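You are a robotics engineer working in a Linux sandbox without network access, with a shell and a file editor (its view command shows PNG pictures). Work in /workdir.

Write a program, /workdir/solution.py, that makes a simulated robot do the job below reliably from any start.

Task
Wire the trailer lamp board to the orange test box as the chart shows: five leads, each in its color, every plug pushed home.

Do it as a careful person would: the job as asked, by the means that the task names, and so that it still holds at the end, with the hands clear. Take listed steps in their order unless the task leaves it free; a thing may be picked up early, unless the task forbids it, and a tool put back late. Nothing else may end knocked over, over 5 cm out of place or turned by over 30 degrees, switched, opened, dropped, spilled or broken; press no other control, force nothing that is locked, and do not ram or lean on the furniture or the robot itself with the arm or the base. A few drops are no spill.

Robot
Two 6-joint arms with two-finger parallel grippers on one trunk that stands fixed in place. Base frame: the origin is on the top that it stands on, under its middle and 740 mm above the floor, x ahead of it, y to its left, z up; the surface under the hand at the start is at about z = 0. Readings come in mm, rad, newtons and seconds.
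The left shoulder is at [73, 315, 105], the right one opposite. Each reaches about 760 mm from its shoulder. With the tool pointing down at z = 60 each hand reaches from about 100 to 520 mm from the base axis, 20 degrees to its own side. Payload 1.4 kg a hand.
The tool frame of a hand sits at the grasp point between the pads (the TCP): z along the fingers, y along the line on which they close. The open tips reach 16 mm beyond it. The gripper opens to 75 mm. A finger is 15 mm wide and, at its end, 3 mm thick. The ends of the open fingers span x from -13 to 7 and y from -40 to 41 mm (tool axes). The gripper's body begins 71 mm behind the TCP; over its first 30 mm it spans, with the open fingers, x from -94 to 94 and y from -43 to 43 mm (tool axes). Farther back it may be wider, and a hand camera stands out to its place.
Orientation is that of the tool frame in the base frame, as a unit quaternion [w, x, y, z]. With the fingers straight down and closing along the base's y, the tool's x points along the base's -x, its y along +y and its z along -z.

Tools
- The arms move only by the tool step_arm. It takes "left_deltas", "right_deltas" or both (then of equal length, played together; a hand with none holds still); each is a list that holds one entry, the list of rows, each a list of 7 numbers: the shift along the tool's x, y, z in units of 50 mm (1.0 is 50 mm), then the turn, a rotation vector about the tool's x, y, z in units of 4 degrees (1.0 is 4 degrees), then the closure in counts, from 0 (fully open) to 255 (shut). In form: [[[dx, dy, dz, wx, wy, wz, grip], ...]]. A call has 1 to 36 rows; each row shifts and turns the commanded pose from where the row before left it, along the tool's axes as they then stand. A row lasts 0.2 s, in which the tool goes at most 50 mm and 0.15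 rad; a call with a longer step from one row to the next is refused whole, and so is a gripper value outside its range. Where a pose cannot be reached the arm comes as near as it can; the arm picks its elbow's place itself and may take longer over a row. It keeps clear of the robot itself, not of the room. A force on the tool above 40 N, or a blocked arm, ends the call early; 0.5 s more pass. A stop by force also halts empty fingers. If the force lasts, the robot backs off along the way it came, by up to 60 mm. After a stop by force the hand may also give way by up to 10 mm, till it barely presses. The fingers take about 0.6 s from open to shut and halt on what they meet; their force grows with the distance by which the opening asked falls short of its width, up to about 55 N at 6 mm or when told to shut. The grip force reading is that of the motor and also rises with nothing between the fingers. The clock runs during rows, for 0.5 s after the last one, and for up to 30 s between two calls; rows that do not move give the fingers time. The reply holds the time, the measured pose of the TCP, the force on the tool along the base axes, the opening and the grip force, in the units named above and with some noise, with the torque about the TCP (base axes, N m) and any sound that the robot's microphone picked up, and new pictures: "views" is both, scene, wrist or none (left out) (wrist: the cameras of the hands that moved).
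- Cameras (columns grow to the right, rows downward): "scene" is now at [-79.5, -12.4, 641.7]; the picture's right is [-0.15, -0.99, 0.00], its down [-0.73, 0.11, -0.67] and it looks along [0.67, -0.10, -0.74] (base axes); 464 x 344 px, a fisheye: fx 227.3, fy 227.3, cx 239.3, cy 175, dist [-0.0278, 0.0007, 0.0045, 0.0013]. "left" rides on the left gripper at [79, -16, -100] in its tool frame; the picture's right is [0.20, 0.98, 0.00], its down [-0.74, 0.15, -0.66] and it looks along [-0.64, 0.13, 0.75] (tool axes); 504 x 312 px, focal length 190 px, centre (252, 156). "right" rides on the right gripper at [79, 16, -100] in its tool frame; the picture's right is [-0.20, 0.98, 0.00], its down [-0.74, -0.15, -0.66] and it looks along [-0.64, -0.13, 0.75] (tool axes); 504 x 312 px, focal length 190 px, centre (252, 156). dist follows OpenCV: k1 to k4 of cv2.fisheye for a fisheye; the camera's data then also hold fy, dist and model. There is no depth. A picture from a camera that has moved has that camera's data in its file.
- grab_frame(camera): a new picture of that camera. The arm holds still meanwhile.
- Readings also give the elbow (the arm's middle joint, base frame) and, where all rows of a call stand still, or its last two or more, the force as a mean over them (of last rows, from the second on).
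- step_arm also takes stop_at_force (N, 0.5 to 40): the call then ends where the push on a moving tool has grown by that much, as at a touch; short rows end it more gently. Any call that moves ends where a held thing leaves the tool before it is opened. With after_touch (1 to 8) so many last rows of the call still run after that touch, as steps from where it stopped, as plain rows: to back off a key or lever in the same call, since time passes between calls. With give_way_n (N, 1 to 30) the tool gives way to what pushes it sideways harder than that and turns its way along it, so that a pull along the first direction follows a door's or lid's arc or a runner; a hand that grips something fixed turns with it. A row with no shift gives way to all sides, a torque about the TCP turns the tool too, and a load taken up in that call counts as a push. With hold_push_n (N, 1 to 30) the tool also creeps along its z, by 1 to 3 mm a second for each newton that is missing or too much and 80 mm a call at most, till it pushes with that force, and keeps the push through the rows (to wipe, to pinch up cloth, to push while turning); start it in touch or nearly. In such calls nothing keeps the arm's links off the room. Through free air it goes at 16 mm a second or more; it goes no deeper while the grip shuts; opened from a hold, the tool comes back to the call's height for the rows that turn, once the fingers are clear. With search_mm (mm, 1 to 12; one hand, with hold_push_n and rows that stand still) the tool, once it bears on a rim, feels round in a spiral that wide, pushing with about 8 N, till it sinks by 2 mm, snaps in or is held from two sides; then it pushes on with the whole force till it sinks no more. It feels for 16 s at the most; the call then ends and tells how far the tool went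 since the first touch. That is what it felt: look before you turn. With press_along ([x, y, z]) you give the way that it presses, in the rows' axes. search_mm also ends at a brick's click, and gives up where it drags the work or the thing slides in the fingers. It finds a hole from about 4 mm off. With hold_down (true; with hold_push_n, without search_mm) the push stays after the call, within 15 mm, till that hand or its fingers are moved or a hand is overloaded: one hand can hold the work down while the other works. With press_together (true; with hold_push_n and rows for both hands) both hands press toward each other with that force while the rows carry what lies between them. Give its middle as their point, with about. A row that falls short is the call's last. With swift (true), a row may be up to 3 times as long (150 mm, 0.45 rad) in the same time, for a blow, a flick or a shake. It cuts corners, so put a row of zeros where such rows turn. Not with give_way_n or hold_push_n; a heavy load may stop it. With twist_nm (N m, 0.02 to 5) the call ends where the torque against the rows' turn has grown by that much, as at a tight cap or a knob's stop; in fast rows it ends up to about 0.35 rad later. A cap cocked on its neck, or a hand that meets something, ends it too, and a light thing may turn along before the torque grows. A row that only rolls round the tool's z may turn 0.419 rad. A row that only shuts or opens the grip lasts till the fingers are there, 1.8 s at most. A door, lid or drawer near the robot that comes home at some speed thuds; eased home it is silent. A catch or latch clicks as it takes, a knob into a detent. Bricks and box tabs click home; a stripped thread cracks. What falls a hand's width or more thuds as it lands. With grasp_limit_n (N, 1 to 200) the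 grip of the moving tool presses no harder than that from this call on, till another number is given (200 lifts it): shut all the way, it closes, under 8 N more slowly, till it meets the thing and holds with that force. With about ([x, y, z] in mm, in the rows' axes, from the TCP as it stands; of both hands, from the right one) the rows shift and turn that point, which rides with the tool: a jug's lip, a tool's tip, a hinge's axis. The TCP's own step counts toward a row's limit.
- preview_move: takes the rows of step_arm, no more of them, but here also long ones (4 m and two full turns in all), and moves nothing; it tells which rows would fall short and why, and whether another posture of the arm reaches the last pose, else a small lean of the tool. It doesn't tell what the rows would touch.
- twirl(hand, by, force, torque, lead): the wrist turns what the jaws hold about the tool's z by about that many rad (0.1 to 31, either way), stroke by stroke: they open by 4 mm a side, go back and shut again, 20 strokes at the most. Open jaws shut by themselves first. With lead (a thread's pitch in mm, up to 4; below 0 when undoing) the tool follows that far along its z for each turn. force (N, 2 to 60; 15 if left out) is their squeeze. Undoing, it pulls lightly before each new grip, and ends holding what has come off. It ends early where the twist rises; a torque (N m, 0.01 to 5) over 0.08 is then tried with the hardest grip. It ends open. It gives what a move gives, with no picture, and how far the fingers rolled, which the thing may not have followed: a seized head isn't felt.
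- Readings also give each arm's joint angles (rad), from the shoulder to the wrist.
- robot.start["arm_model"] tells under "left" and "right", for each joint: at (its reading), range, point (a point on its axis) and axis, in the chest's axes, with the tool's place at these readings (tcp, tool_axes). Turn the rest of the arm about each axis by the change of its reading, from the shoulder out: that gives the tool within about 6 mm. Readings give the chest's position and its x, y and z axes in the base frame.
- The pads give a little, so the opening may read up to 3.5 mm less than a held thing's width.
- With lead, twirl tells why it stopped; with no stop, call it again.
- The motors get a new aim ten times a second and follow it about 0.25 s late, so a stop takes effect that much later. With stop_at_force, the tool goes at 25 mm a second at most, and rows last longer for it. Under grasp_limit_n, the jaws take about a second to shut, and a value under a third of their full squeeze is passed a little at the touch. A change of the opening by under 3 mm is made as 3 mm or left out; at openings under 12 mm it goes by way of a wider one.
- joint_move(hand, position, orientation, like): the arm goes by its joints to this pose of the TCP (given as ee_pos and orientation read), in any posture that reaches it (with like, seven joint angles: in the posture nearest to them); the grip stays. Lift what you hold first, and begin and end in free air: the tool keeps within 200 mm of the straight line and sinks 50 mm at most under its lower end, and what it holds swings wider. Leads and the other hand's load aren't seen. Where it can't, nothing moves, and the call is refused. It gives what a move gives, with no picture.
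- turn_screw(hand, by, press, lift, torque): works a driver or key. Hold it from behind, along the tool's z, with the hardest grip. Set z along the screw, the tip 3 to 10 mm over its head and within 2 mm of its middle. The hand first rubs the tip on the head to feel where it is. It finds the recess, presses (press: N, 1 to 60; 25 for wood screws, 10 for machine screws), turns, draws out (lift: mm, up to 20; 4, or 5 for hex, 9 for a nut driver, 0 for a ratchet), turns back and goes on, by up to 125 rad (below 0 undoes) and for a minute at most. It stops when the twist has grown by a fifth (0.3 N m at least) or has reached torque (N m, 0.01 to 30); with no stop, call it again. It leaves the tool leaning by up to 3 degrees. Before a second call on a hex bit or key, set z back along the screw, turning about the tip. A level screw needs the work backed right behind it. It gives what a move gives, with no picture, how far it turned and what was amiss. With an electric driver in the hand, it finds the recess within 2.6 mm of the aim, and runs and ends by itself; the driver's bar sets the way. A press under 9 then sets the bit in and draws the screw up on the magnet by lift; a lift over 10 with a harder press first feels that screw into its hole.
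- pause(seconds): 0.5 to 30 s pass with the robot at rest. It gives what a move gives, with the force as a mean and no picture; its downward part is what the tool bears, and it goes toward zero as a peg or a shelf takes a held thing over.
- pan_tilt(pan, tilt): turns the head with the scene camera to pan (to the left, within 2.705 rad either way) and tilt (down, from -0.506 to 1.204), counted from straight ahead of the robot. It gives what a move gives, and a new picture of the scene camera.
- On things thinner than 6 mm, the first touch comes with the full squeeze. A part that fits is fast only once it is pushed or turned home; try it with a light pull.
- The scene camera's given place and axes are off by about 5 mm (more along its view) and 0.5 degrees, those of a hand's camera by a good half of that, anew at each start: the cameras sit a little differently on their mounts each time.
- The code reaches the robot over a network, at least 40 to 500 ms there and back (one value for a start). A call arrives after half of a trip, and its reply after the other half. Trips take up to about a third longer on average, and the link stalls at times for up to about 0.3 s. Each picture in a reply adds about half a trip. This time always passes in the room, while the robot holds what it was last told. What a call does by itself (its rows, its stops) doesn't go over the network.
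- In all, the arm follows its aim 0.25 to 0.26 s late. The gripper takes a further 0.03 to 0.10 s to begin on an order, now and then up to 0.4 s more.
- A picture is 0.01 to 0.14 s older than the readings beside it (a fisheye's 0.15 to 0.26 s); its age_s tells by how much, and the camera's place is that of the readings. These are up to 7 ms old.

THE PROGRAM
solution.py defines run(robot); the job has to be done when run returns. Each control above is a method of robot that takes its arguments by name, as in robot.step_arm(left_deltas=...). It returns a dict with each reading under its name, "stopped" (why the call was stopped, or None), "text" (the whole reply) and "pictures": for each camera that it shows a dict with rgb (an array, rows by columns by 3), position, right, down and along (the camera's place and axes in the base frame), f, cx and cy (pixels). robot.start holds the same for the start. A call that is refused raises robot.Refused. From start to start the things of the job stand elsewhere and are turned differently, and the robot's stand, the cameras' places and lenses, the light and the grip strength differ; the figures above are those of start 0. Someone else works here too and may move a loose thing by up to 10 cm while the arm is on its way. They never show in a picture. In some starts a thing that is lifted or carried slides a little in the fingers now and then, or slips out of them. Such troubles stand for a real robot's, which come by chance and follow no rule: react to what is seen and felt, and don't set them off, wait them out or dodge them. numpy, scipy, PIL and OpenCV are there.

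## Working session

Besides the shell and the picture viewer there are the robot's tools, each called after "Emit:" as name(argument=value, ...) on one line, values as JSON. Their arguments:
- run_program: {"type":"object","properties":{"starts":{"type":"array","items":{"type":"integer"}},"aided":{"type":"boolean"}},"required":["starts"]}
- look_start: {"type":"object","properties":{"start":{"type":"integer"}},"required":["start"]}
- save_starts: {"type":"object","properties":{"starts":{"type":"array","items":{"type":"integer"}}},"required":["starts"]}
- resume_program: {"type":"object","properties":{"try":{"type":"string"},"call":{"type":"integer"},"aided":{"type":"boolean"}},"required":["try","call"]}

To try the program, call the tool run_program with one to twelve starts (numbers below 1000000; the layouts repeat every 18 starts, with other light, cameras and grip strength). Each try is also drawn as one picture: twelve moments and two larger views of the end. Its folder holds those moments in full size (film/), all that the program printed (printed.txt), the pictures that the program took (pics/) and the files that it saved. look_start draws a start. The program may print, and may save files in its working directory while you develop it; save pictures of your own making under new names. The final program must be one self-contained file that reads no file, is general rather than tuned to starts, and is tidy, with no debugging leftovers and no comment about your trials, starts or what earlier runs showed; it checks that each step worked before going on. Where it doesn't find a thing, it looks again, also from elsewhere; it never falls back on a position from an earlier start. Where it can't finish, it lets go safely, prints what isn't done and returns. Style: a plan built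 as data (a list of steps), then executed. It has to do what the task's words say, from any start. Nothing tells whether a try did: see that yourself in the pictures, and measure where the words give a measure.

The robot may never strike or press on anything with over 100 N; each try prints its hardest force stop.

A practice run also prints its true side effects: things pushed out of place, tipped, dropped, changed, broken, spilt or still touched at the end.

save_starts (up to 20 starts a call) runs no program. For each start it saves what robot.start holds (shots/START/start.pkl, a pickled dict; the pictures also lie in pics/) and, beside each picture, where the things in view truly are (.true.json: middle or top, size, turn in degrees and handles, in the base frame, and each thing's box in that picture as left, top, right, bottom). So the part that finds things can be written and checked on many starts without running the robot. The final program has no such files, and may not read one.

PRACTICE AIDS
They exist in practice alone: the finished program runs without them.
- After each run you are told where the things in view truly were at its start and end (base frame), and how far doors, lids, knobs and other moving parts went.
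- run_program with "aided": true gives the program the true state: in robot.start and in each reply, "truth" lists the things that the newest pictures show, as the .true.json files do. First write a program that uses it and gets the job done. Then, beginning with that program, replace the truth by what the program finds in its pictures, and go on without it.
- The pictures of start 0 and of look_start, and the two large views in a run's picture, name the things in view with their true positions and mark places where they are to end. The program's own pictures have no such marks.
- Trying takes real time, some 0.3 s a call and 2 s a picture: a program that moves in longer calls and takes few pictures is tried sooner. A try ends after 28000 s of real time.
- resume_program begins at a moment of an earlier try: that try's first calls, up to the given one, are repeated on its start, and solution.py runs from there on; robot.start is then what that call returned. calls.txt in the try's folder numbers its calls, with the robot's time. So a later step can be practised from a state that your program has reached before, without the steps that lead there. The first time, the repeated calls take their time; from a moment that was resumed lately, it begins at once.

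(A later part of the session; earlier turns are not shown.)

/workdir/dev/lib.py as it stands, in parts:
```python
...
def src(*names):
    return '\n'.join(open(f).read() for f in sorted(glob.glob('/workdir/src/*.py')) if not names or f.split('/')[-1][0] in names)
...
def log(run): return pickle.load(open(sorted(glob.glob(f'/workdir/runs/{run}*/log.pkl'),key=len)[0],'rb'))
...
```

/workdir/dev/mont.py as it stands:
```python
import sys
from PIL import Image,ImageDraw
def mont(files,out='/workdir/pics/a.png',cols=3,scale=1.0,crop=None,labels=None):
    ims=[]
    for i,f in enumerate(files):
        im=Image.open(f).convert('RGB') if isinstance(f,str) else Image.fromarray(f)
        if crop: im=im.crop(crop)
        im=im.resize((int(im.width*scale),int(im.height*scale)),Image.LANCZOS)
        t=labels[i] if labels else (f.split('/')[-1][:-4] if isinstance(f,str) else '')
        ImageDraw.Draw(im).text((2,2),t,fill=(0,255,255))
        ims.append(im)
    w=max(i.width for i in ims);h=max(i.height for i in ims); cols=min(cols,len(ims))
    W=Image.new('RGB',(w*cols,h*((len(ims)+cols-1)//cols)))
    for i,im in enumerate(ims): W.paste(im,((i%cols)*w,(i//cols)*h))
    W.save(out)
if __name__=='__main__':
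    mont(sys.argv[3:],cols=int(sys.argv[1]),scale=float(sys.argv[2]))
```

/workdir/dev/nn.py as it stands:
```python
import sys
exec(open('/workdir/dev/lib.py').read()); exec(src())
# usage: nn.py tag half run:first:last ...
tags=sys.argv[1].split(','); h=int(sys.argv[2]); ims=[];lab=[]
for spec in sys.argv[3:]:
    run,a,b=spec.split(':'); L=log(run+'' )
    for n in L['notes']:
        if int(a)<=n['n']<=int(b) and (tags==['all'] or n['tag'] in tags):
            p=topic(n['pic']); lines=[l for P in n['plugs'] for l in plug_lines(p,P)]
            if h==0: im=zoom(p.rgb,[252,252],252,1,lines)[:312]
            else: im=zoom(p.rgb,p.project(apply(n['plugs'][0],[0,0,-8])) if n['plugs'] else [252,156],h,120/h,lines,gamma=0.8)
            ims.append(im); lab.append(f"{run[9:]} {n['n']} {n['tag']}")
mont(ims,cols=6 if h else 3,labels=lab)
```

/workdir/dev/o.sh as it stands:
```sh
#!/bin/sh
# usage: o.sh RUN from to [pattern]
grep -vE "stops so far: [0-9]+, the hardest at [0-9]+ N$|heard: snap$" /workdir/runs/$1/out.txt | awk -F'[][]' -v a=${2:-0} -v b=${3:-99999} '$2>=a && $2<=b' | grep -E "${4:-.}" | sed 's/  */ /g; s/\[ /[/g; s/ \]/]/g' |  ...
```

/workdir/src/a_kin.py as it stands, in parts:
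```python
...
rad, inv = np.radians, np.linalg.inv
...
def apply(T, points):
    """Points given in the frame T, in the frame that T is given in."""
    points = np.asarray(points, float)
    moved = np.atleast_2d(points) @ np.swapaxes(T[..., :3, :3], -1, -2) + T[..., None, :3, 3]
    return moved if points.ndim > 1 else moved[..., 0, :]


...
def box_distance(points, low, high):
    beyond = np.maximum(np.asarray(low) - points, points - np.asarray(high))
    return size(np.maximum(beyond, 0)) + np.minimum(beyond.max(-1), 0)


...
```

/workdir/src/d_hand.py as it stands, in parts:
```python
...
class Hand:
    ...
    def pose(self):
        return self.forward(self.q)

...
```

View /workdir/pics/a.png

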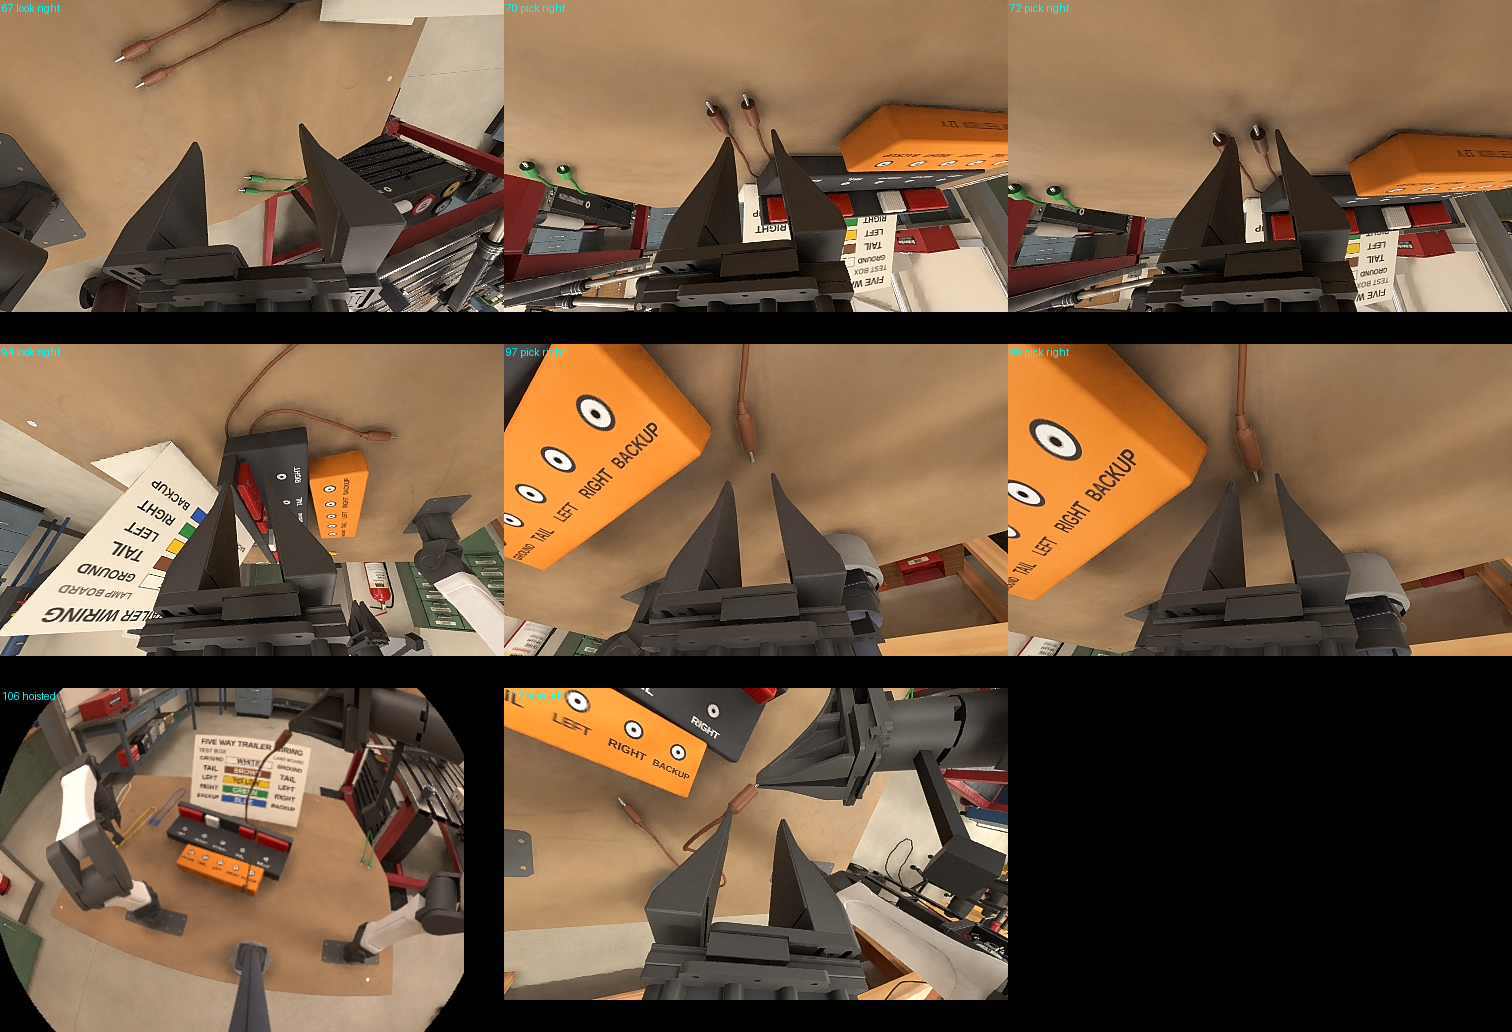

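```bash
cd /workdir && python - <<'E'
exec(open('/workdir/dev/lib.py').read()); exec(src())
for i in range(18):
    run=f'024_start{i}' if i<6 else f'026_start{i}'
    L=log(run); T={}
    for r in [L['start']]+L['log'][:66]:
        for t in r.get('truth') or []:
            if 'plug' not in t['name']: T.setdefault(t['name'],t)
    b=T['trailer lamp board']; F=pose([*b['centre'][:2],0],[0,0,np.radians(b['yaw']+90)])
    if i==8: print(b,T['wiring chart'] if 'wiring chart' in T else T.keys())
    out=[]
    for n,t in T.items():
        if 'lead' in n:
            c=apply(inv(F),np.array(t['corners'],float)); pts=np.vstack([np.linspace(c[k],c[(k+1)%4],30) for k in range(4)])
            d=box_distance(pts*[1,1,0],[-58,-210,-99],[58,210,99]).min()
            if d<25: out.append((n[:6],round(d),c.round().astype(int).tolist(),t['top_z']))
    print(i,b['centre'],b['tilt'],out)
E
```

```text
0 [368.0, 38.0, 46.0] 0 []
1 [415.0, 142.0, 46.0] 0 []
2 [410.0, 140.0, 46.0] 0 []
3 [410.0, 140.0, 46.0] 0 []
4 [410.0, 90.0, 46.0] 0 []
5 [360.0, 240.0, 46.0] 0 []
6 [415.0, 131.0, 46.0] 0 []
7 [360.0, 40.0, 46.0] 0 []
{'name': 'trailer lamp board', 'centre': [410.0, 140.0, 46.0], 'size': [420.0, 115.0, 92.0], 'yaw': -90.0, 'tilt': 0, 'foot_top_z': [0.0, 93.0]} {'name': 'wiring chart', 'centre': [600.0, 120.0, 133.0], 'size': [420.0, 193.0, 265.0], 'yaw': -91.0, 'tilt': 0, 'foot_top_z': [0.0, 265.0]}
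8 [410.0, 140.0, 46.0] 0 [('brown ', -22, [[-135, -251, 6], [-123, -281, 6], [55, -202, 2], [47, -183, 2]], 6.0)]
9 [419.0, 141.0, 46.0] 0 []
10 [418.0, 236.0, 46.0] 0 []
11 [413.0, 98.0, 46.0] 0 []
12 [409.0, 138.0, 46.0] 0 []
13 [410.0, 90.0, 46.0] 0 []
14 [364.0, 97.0, 46.0] 0 []
15 [412.0, 137.0, 46.0] 0 []
16 [410.0, 240.0, 46.0] 0 []
17 [418.0, 149.0, 46.0] 0 []
```

```bash
cd /workdir && python - <<'E'
import re,glob,ast
for d in sorted(glob.glob('/workdir/runs/026_start*')):
    txt=open(d+'/out.txt').read()
    for p in re.split(r'\n(?=\[\d+\] STEP)',txt)[1:]:
        t=re.search(r'truth (.*)',p)
        if not t: continue
        m=re.match(r'\[(\d+)\] STEP (\w+) \((.*?)\) (\w+)',p); box=m[3][-1]=='0'
        c=[x for x in ast.literal_eval(t[1]) if x[1]<30 and (x[0][0]<320)==box and 40<x[0][2]<80]
        if not c or c[0][0][2]!=(60 if box else 51) or c[0][1]>1:
            print(d.split('start')[1],m[1],m[2],c,[re.sub(' +',' ',l)[-75:] for l in re.findall(r'pushed.*|eased.*',p)][-2:])
E
python - <<'E'
exec(open('/workdir/dev/lib.py').read())
for s in (9,14,15,16,17):
    L=log(f'026_start{s}')['log']; H={}
    for n,r in enumerate(L):
        for t in r.get('truth') or []:
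            if 'plug' in t['name'] and t['tilt']<12 and 45<t['centre'][2]<70:
                k=(t['name'][:3],t['centre'][0]<320); v=(t['centre'][2],t['tilt'])
                if not H.get(k) or H[k][-1][1:]!=v: H.setdefault(k,[]).append((n+1,*v))
    print(s,{k:v[-3:] for k,v in H.items() if v[-1][1] not in (51,60)})
E
```

```text
10 934 yellow [([283.0, 240.0, 60.0], 2)] ['pushed 14 [0. 0.] True [ -1.9 -0.4 -18.7] [-4. -1.9 17.4]', 'eased [ 0.7 0.5 -15.4]']
13 1073 yellow [([392.0, 240.0, 53.0], 1)] ['pushed 14 [-0. -3.] True [ -1.6 0.5 -18.6] [-3.7 -0.8 23.1]', 'eased [ 0.5 0.3 -13.4]']
13 1393 white [([283.0, 190.0, 61.0], 2)] ['pushed 8 [0. 0.] True [ -0.1 0.1 -15.3] [ 0. -0.2 1.8]', 'eased [ 0.3 -0.4 -14.4]']
14 495 white [([232.0, 190.0, 62.0], 1)] ['pushed 8 [0. 0.] True [ 0.7 1.2 -15.5] [-0.9 -0.6 14.2]', 'eased [ 0.1 -0.5 -14.5]']
16 163 green [([392.0, 90.0, 52.0], 0)] ['pushed 14 [-3. 0.] True [ -1.6 -0.6 -20.1] [-2.1 -0.3 22.5]', 'eased [ 0.3 0.1 -15.5]']
17 290 green [([407.0, -1.0, 52.0], 1)] ['pushed 14 [0. 0.] True [ -2.9 0.5 -22.5] [-4.2 3.1 23.9]', 'eased [ 0.5 0.4 -13.3]']
17 463 blue [([397.0, 218.0, 52.0], 1)] ['pushed 14 [-0. -3.] True [ -0.5 -1.3 -18.4] [-3.4 1.2 21.2]', 'eased [ 1.1 -0.2 -14.3]']
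8 376 green [] ['pushed 8 [0. 0.] True [ -0.1 0.6 -17. ] [-0.1 0.9 12. ]', 'eased [ 0.3 0.2 -14.9]']
9 {('blu', True): [(1317, 61.0, 8), (1341, 61.0, 1), (1420, 61.0, 0)]}
14 {('whi', True): [(712, 62.0, 2), (713, 62.0, 1), (771, 62.0, 0)]}
15 {('gre', False): [(221, 51.0, 1), (291, 52.0, 1), (303, 52.0, 0)]}
16 {('gre', False): [(733, 52.0, 1), (734, 52.0, 0), (1076, 52.0, 1)]}
17 {('gre', False): [(322, 55.0, 1), (323, 52.0, 1), (501, 52.0, 0)], ('blu', False): [(498, 52.0, 0), (499, 52.0, 1), (616, 52.0, 0)]}
```

```bash
cd /workdir && grep -o "^\[[0-9]*\].*heard: [a-z, ]*" runs/02[46]_start*/out.txt | sed 's#runs/##; s#/out.txt##; s/robot: step_arm//; s/  */ /g' | cut -c1-80 | tr '\n' ';' | cut -c1-3000; echo; W=190 sh dev/o.sh 026_start10 925 975 | grep -vE "settle|sunk|socket" | head -40
```

```text
024_start0:[892] heard: pop;024_start4:[466] heard: pop;026_start10:[965] heard: pop;026_start10:[967] heard: thud;026_start13:[982] heard: pop;026_start13:[1344] heard: thud;026_start15:[1031] heard: pop;026_start8:[81] heard: thud ;026_start9:[1129] heard: pop;

[926] seen 0.75 [0. -0.1 -0.3]
[928] seen 0.56 [-0. 0.3 -1.3]
[929] crowd [1. 0.9 0.9 1.] [-0. -0. 0.]
[932] down rise 2.0 miss [1.4 0.6 -1.1]
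[933] closed 2.0
[934] STEP yellow ('back', 'pin', 0) insert 2025
[934] insertion cost 3.5 turn 20.0 outward -15.0 100
[934] waiting 5.2 [204. -18. 122.] [217. 229. 218.]
[938] peek top [283. 228. 166.] lean 24.0 [([283, 230, 156], 1), ([216, 63, 149], 74)]
[959] pushed 8 [0. 0.] False [-0.9 -1.2 -12.6] [-1.4 -1.6 14.3]
[960] pushed 14 [0. 0.] True [-1.9 -0.4 -18.7] [-4. -1.9 17.4]
[961] eased [0.7 0.5 -15.4]
[964] truth [([283.0, 240.0, 60.0], 2), ([208.0, 37.0, 125.0], 82)]
[965] robot: step_arm heard: pop
[966] CHANGES ['yellow'] [array([286. , 238.2, -0.4]), array([403.5, 234.7, -3.3])]
[966] STEP yellow (None, 'pin', 0) hand_over 2137
[966] meet 114 cost [13.9 14. 14.2 14.4] [186. 79. 177.] roll 271.0 pin [0.9 -0.5 -0.2] giver [-0.1 0.9 -0.5] taker [0.6 -0.6 -0.5]
[967] robot: step_arm heard: thud
[972] seen 0.53 [1.8 1.7 -0.8] [0.2 -3.3 0.]
[974] seen 0.4 [1.6 1.1 -0.5] [-0.2 -1.6 -0.]
```

```bash
cd /workdir && python - <<'E'
import re,glob
for d in sorted(glob.glob('/workdir/runs/026_start*')):
    txt=open(d+'/out.txt').read()
    for p in re.split(r'\n(?=\[\d+\] STEP)',txt)[1:]:
        m=re.match(r'\[(\d+)\] STEP (\w+) \((.*?)\) (\w+)',p); t=re.search(r'\[(\d+)\] TROUBLE (.*)',p)
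        if t and m[4] in ('insert','hand_over','move_lead','take_loose_end') and 'no free way' not in t[2] and 'right arm was stopped: out' not in t[2]:
            L=[re.sub(' +',' ',l.split('] ',1)[1]).replace('[ ','[') for l in p.split('TROUBLE')[0].split('\n')[1:-1] if re.search('seen|settle|sunk|pushed|meet|robot|costs',l)]
            print(d.split('start')[1],m[1],t[1],m[2],m[3].replace("'",''),m[4],'->',t[2][:45],'||',' | '.join(l[:70] for l in L[-2:]))
E
```

```text
10 1245 1251 white None, pin, 0 hand_over -> the white plug slipped out of the right hand  ||  meet -110 cost [12.9 12.9 13.1 12.7] [232. 86. 172.] roll 115.0 pin [ |  seen 0.02 [-0.5 0. 0.1] [-0.1 0.1 -0. ]
11 446 452 brown None, pin, 1 hand_over -> the brown plug has turned in the right hand  ||  meet -95 cost [0.5 0.7 0.6 1.1] [211. -25. 182.] roll 113.0 pin [0.6  |  seen 0.64 [1.9 -2.6 3.4] [-0.9 21.7 -0. ]
13 812 817 yellow None, pin, 0 hand_over -> the yellow plug has turned in the right hand  ||  meet -100 cost [10.8 10.9 10.9 10.8] [208. -64. 176.] roll 102.0 pin  |  seen 0.53 [0.4 3.5 -0.1] [1.6 15. -0. ]
13 936 939 yellow None, pin, 1 hand_over -> the right arm was stopped: stopped in row 8 ( ||  meet 86 cost [16.8 17.6 16.5 17.2] [246. -90. 200.] roll 100.0 pin [- |  robot: step_arm stopped in row 8 (right hand): the held thing left th
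14 419 420 white None, pin, 0 hand_over -> the left arm was stopped: out of reach  ||  meet -86 cost [12. 12.1 15.1 16.2] [196. -64. 178.] roll 106.0 pin [0 |  robot: step_arm left hand out of reach, approached as far as the arm 
14 424 425 white None, pin, 0 hand_over -> the left arm was stopped: out of reach  ||  meet -86 cost [12.6 13.4 12.5 12.4] [205. -75. 168.] roll 87.0 pin [0 |  robot: step_arm left hand out of reach, approached as far as the arm 
15 925 932 white None, pin, 1 hand_over -> the left hand can't reach its goal  ||  meet -120 cost [3.6 3.6 3.7 6.2] [243. 63. 184.] roll 98.0 pin [0.9 - |  seen 0.64 [-4.3 -0.1 2.2] [2.5 -10.3 0. ]
15 938 943 white None, pin, 1 hand_over -> the left hand can't reach its goal  ||  meet -120 cost [0.8 1.1 0.6 0.7] [216. 75. 183.] roll 105.0 pin [0.9  |  seen 0.69 [-5.1 0.4 2.6] [3.7 -9.9 0. ]
15 969 974 white None, pin, 1 hand_over -> the white plug has turned in the right hand  ||  meet -54 cost [112.7 113.1 113. 128. ] [300. 23. 188.] roll 272.0 pin |  seen 0.31 [3.2 4.9 1. ] [-8.7 13.4 -0. ]
15 980 994 white None, pin, 1 hand_over -> something holds the left hand back  ||  seen 0.24 [-1.3 -2.8 -3. ] [-0.6 -0.8 0. ] |  settle [62.5 56.8 53.5 54.2 54.6 53.9] 
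15 1006 1012 white None, None, 1 take_loose_end -> no white plug is seen where it can be taken  || costs [53.6 56.8]
16 1060 1065 yellow None, pin, 0 hand_over -> the yellow plug has turned in the right hand  ||  meet -90 cost [10.6 10.7 10.6 10.6] [221. 83. 180.] roll 108.0 pin [0 |  seen 0.51 [2.9 3. -2.8] [6.4 28.2 0. ]
6 839 890 yellow back, pin, 0 insert -> something holds the left hand back  ||  sunk -5.3 aside [0. -0.] miss [-8.4 -5.4] 0.97 [0.7 3.3 14.6] |  settle [9.3 9. 9.1 9.1 9.2 9.5] 
7 321 327 brown None, pin, 1 hand_over -> the brown plug has turned in the right hand  ||  meet -95 cost [7.5 2. 3.3 5.6] [220. -101. 184.] roll 94.0 pin [0.7 - |  seen 0.8 [-4. 4.8 -5.6] [13.1 30.6 0. ]
8 106 112 brown None, pin, 0 hand_over -> the brown plug has turned in the right hand  ||  meet -90 cost [11. 11.3 11.2 11.6] [229. -23. 179.] roll 110.0 pin [0 |  seen 0.93 [11.5 -5.7 4. ] [22.1 -16.4 -0. ]
8 118 123 brown None, pin, 0 hand_over -> the brown plug has turned in the right hand  ||  meet -107 cost [10.5 10.5 10.5 10.8] [221. -19. 179.] roll 108.0 pin  |  seen 0.89 [-4.1 -2.4 -1. ] [6.4 -15.6 -0. ]
8 189 194 brown back, pin, 0 insert -> things on the bench have changed  || 
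8 688 720 blue back, None, 1 insert -> the blue plug doesn't go home in the lamp boa ||  pushed 14 [6. 0.] False [-1.4 2.5 -18.8] [-4.9 3.6 21.7] |  pushed 14 [-6. 0.] False [-2.1 -1.3 -19.4] [-6.3 0.1 19.4]
9 1010 1024 yellow back, None, 1 insert -> something holds the left hand back  ||  settle [14.1 13.4 12.7 12.2 11.4 11.3] 
9 1030 1089 yellow back, None, 1 insert -> something holds the left hand back  ||  sunk 1.8 aside [0. -0.] miss [4.3 4. ] 0.56 [-5.3 0. 10.6] |  settle [11.6 11.3 11.3 10.6 9.6 10.2] 
9 1100 1106 yellow None, None, 1 take_loose_end -> no yellow plug is seen where it can be taken  || costs []
9 1469 1512 white back, None, 1 insert -> the white plug doesn't go home in the lamp bo ||  pushed 14 [6. 0.] False [0.2 1.4 -19.6] [-3.3 4.7 22. ] |  pushed 14 [-6. 0.] False [-3. -0.6 -19.8] [-5.7 0.3 20.7]
```

```bash
cd /workdir && W=130 sh dev/o.sh 026_start8 688 722 'sunk|pushed|socket|hold|top' ; W=130 sh dev/o.sh 026_start9 1469 1512 'sunk|pushed 8|socket|hold|top'; W=130 sh dev/o.sh 026_start9 995 1045 'meet|sunk|settle|socket|hold|top'; python dev/nn.py hover,touch 0 026_start8:690:692 026_start9:1471:1473 026_start9:1012:1014 026_start9:1080:1089 026_start6:843:846 026_start6:880:890
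```

```text
[690] peek top [353. 227. 160.] lean 25.0 [([358, 224, 151], 1)]
[691] socket [2.5 -0.9] 1.0 1
[693] socket [-0.7 -0.4] 1.0 0
[695] socket [-0.4 -0.8] 1.0 0
[703] sunk 2.6 aside [0. 5.] miss [4.6 -3.7] 0.86 [-1.5 0.3 11.7]
[708] sunk 5.9 aside [0. -0.] miss [4.2 0.5] 0.94 [2.7 -1.3 5.2]
[709] pushed 8 [0. 0.] False [-0.2 0.6 -13.1] [-2.9 0. 19.6]
[710] pushed 14 [0. 0.] False [-4. 1.3 -19.9] [-4.5 1.5 25.6]
[711] pushed 14 [0. 3.] False [-2.4 1.7 -18.] [-6. 1.3 20.7]
[712] pushed 14 [-0. -3.] False [-1.3 0.4 -18.2] [-2.9 1. 22.2]
[713] pushed 14 [3. 0.] False [-2.1 2. -18.4] [-5.8 0.6 21.9]
[714] pushed 14 [-3. 0.] False [-1.1 -0.2 -15.] [-3.1 0.6 19.7]
[715] pushed 14 [0. 6.] False [-3.7 2.4 -17.9] [-4.5 0.7 21.1]
[716] pushed 14 [-0. -6.] False [0.8 0.1 -18.9] [-3. 1.6 22.8]
[717] pushed 14 [6. 0.] False [-1.4 2.5 -18.8] [-4.9 3.6 21.7]
[718] pushed 14 [-6. 0.] False [-2.1 -1.3 -19.4] [-6.3 0.1 19.4]
[1472] peek top [405. 143. 160.] lean 24.0 [([398, 139, 152], 1)]
[1473] socket [0.1 -0.] 1.0 1
[1475] socket [-0. 0.3] 0.72 0
[1477] socket [0.5 0.3] 0.72 0
[1486] sunk 2.4 aside [0. 5.] miss [3.2 -5.6] 0.81 [-5.6 3.3 7.5]
[1495] sunk 2.5 aside [-0. -0.] miss [4. 3.] 0.67 [-0.6 0.5 14.9]
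[1500] sunk 7.7 aside [0. 0.] miss [6.3 0.6] 0.53 [2.2 -1. 6.]
[1501] pushed 8 [0. 0.] False [0. 0.1 -13.3] [-0.6 0.1 14.3]
[1005] settle [4.7 4.6 4.3 4.3 3.9 3.7] 
[1009] hold left score 0.35 off [3.2 0.2 4.1] angle [24.8 24.4] 12.5
[1012] peek top [399. 284. 167.] lean 24.0 [([282, 139, 60], 2), ([390, 281, 154], 5)]
[1013] socket [0.7 2.7] 1.0 1
[1015] socket [-0.7 -1.8] 1.0 0
[1017] socket [-0.1 1.7] 1.0 0
[1024] settle [14.1 13.4 12.7 12.2 11.4 11.3] 
[1024] TROUBLE something holds the left hand back 
[1032] peek top [404. 291. 163.] lean 25.0 [([396, 287, 149], 2)]
[1033] socket [0.1 2.9] 1.0 1
[1035] socket [0.3 -0.2] 1.0 0
[1037] socket [-1. 1.2] 1.0 0
[1044] settle [17.8 17. 17. 16.9 16.9 10.9] 
```

View /workdir/pics/a.png

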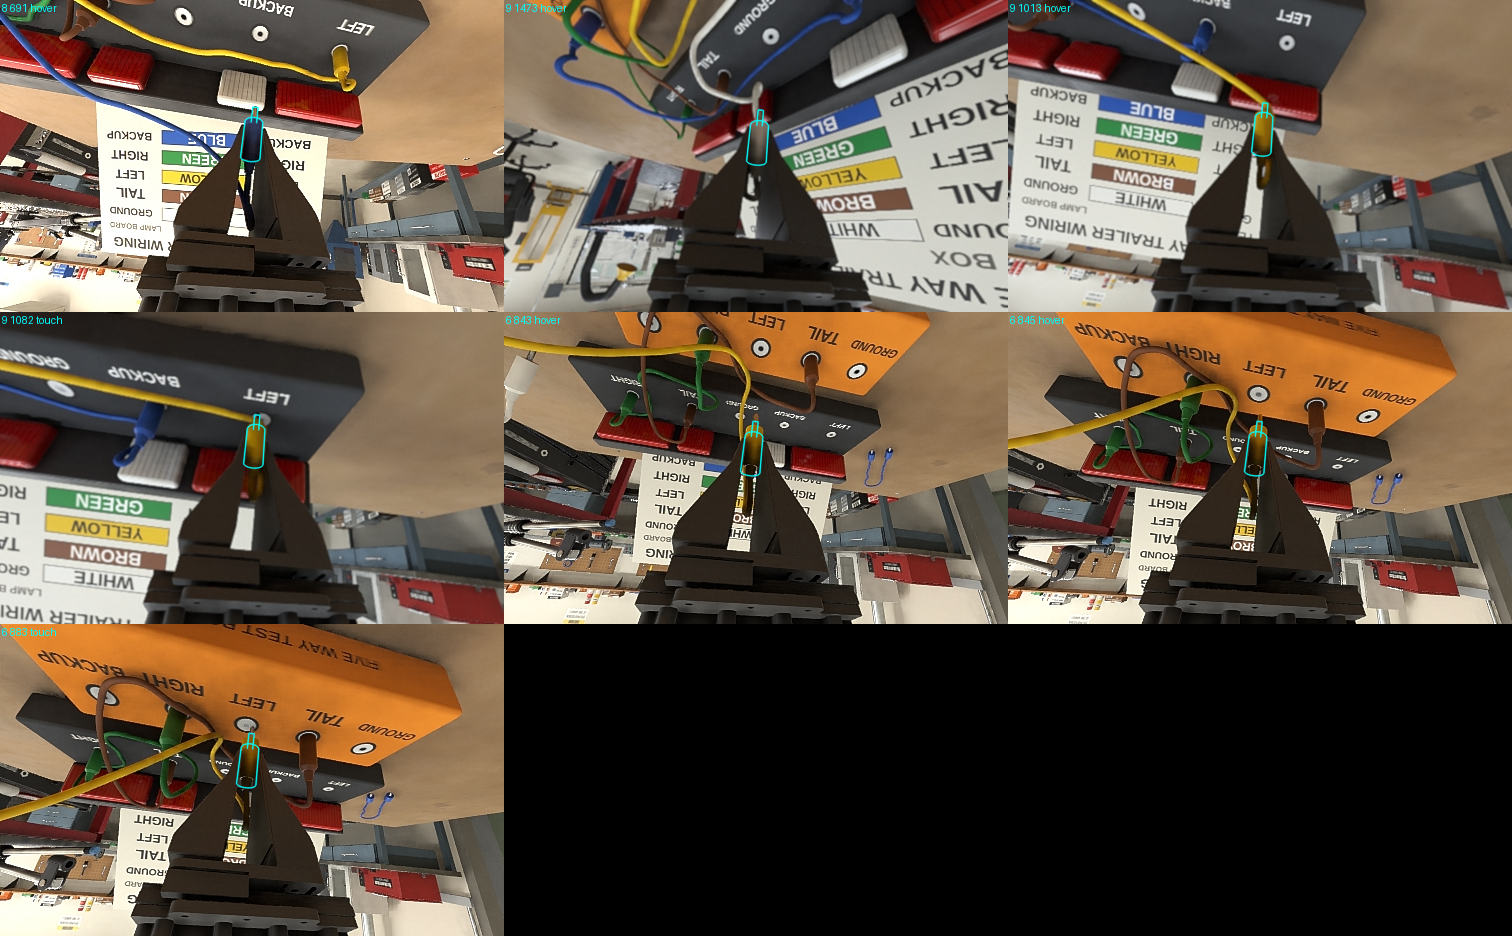

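```bash
cd /workdir && W=110 sh dev/o.sh 026_start8 720 760 'STEP|sunk|pushed|hold|top|truth' ; W=110 sh dev/o.sh 026_start9 1455 1560 'STEP|meet|seen|closed|sunk|pushed 8|True|hold|top|truth'; W=110 sh dev/o.sh 026_start6 790 920 'STEP|hold|sunk|True'; python dev/nn.py take,hold,touch 75 026_start9:990:1010 026_start9:1455:1500 026_start8:675:708 026_start8:735:745 026_start6:790:813
```

```text
[726] STEP blue ('back', None, 1) insert 1594
[728] peek top [350. 226. 161.] lean 25.0 [([354, 222, 154], 1)]
[737] sunk 3.9 aside [0. 5.] miss [6.8 -5.7] 0.92 [-0.8 -0.8 12.2]
[744] sunk 7.1 aside [0. 0.] miss [6.5 0.9] 0.97 [0.7 0.7 6.6]
[745] pushed 8 [0. 0.] False [-0.6 0.4 -13.1] [-1.4 -0.9 14.5]
[746] pushed 14 [0. 0.] True [-2.5 1.2 -20.6] [-4.7 0.9 25.]
[750] truth [([361.0, 221.0, 51.0], 1)]
[752] STEP white (None, None, 0) take_lead 1644
[1455] seen 0.49 [-0.3 -0.3 3.3] [0.6 0.8 -0.]
[1457] seen 0.45 [-0.8 -0.1 3.9] [0. 0.6 0.]
[1465] closed 11.8
[1468] hold left score 0.41 off [-0.3 0.3 -0.8] angle [25.3 25.3] 11.8
[1469] STEP white ('back', None, 1) insert 3432
[1472] peek top [405. 143. 160.] lean 24.0 [([398, 139, 152], 1)]
[1486] sunk 2.4 aside [0. 5.] miss [3.2 -5.6] 0.81 [-5.6 3.3 7.5]
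[1495] sunk 2.5 aside [-0. -0.] miss [4. 3.] 0.67 [-0.6 0.5 14.9]
[1500] sunk 7.7 aside [0. 0.] miss [6.3 0.6] 0.53 [2.2 -1. 6.]
[1501] pushed 8 [0. 0.] False [0. 0.1 -13.3] [-0.6 0.1 14.3]
[1518] STEP white ('back', None, 1) insert 3548
[1520] peek top [406. 145. 159.] lean 25.0 [([399, 142, 153], 1)]
[1530] sunk 2.9 aside [0. 5.] miss [4.7 -3.6] 0.72 [-1.4 0.4 9.7]
[1537] sunk 7.2 aside [-0. 0.] miss [6.3 0.7] 0.5 [4.2 0.1 5.4]
[1538] pushed 8 [0. 0.] False [-0.3 1.2 -13.4] [1.3 0.3 14.9]
[1539] robot: step_arm stopped in row 5 (left hand): the force on the tool passed its limit at 40 N (the readi
[1540] pushed 14 [0. 0.] True [0.7 0.3 -15.7] [0. 0. -0.6]
[1544] truth [([401.0, 141.0, 51.0], 1)]
[1546] STEP None (None, None, 0) withdraw 3603
[1547] STEP None (None, None, 0) withdraw 3608
[1547] STEP None (None, None, 0) withdraw 3608
[794] STEP yellow ('sleeve', 'pin', 0) drop_left 1827
[799] STEP yellow (None, 'pin', 0) hand_over 1901
[816] hold left score 0.18 off [3. 0.2 4.3] angle [24.7 24.7] 11.7
[817] STEP yellow ('back', None, 0) take_other_end 1936
[839] STEP yellow ('back', 'pin', 0) insert 1966
[856] sunk 3.2 aside [0. 5.] miss [1.5 0.] 0.75 [1. -2.6 7.4]
[865] sunk -3.7 aside [0. -0.] miss [-7.9 -6.1] 0.89 [-4.1 2. 18.1]
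[874] sunk -5.5 aside [0. -0.] miss [-8.4 -5.5] 0.97 [0.3 3.4 14.2]
[883] sunk -5.3 aside [0. -0.] miss [-8.4 -5.4] 0.97 [0.7 3.3 14.6]
[890] TROUBLE something holds the left hand back 
[892] STEP yellow ('back', 'pin', 0) insert 2075
[909] sunk -4.4 aside [0. 5.] miss [-3.1 -2.] 0.94 [-1.4 -0.4 15.3]
[917] sunk 1.9 aside [0. 5.] miss [-4.3 -9.4] 1.0 [-3.2 0.3 14.3]
```

View /workdir/pics/a.png

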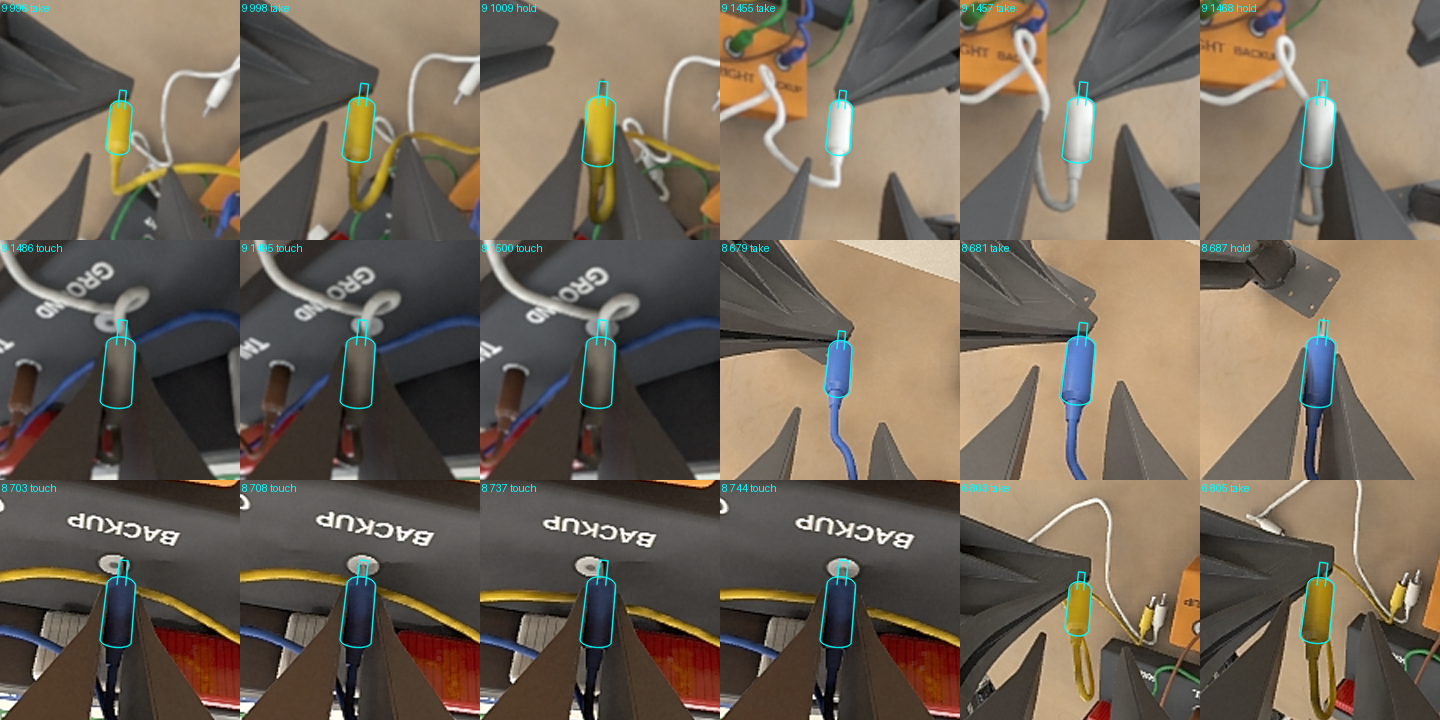

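```bash
cd /workdir && python - <<'E'
import re,glob,collections,numpy as np
D=collections.defaultdict(list); op=[]
for f in glob.glob('/workdir/runs/026_start*/out.txt'):
    txt=open(f).read()
    for p in re.split(r'\n(?=\[\d+\] STEP)',txt)[1:]:
        m=re.search(r'meet (\S+) cost \[(.*?)\]',p)
        if m: D[(int(round(float(m[1])/10))*10,p.split(')')[0][-1])].append(min(map(float,m[2].split()))-10*(p.split(')')[0][-1]=='0'))
        h=re.search(r'hold left score (\S+) off \[(.*?)\] angle .*\] (\S+)',p)
        if h: op.append([float(h[1]),*map(float,h[2].split()),float(h[3])])
for k in sorted(D): print(k,len(D[k]),np.round(np.percentile(D[k],[0,50,100])),end='; ')
print(); print(np.percentile(op,[0,2,10,50,90,98,100],axis=0).round(2))
E
```

```text
(-130, '1') 1 [4. 4. 4.]; (-120, '0') 1 [7. 7. 7.]; (-120, '1') 3 [1. 1. 4.]; (-110, '0') 3 [0. 1. 3.]; (-100, '0') 5 [1. 1. 4.]; (-100, '1') 6 [0. 1. 2.]; (-90, '0') 48 [0. 1. 2.]; (-90, '1') 24 [0. 1. 7.]; (-80, '0') 8 [0. 1. 7.]; (-80, '1') 4 [ 2.  4. 10.]; (-70, '0') 1 [35. 35. 35.]; (-70, '1') 1 [17. 17. 17.]; (-60, '0') 2 [68. 76. 84.]; (-60, '1') 3 [ 59.  68. 110.]; (-50, '1') 1 [113. 113. 113.]; (-40, '1') 1 [183. 183. 183.]; (90, '0') 2 [12. 15. 18.]; (90, '1') 1 [16. 16. 16.]; (100, '0') 1 [6. 6. 6.]; (100, '1') 2 [ 7.  9. 10.]; (110, '0') 5 [0. 1. 4.]; (110, '1') 2 [3. 3. 4.]; (120, '0') 25 [0. 1. 4.]; (120, '1') 15 [1. 4. 9.]; 
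[[ 0.12 -2.3  -0.3  -4.   11.3 ]
 [ 0.16 -1.6  -0.2  -1.9  11.4 ]
 [ 0.26 -1.    0.   -1.3  11.5 ]
 [ 0.46 -0.3   0.3  -0.2  11.6 ]
 [ 0.6   0.4   0.6   0.7  11.9 ]
 [ 0.67  1.3   0.8   2.1  12.1 ]
 [ 0.74  3.2   0.9   4.3  12.5 ]]
```

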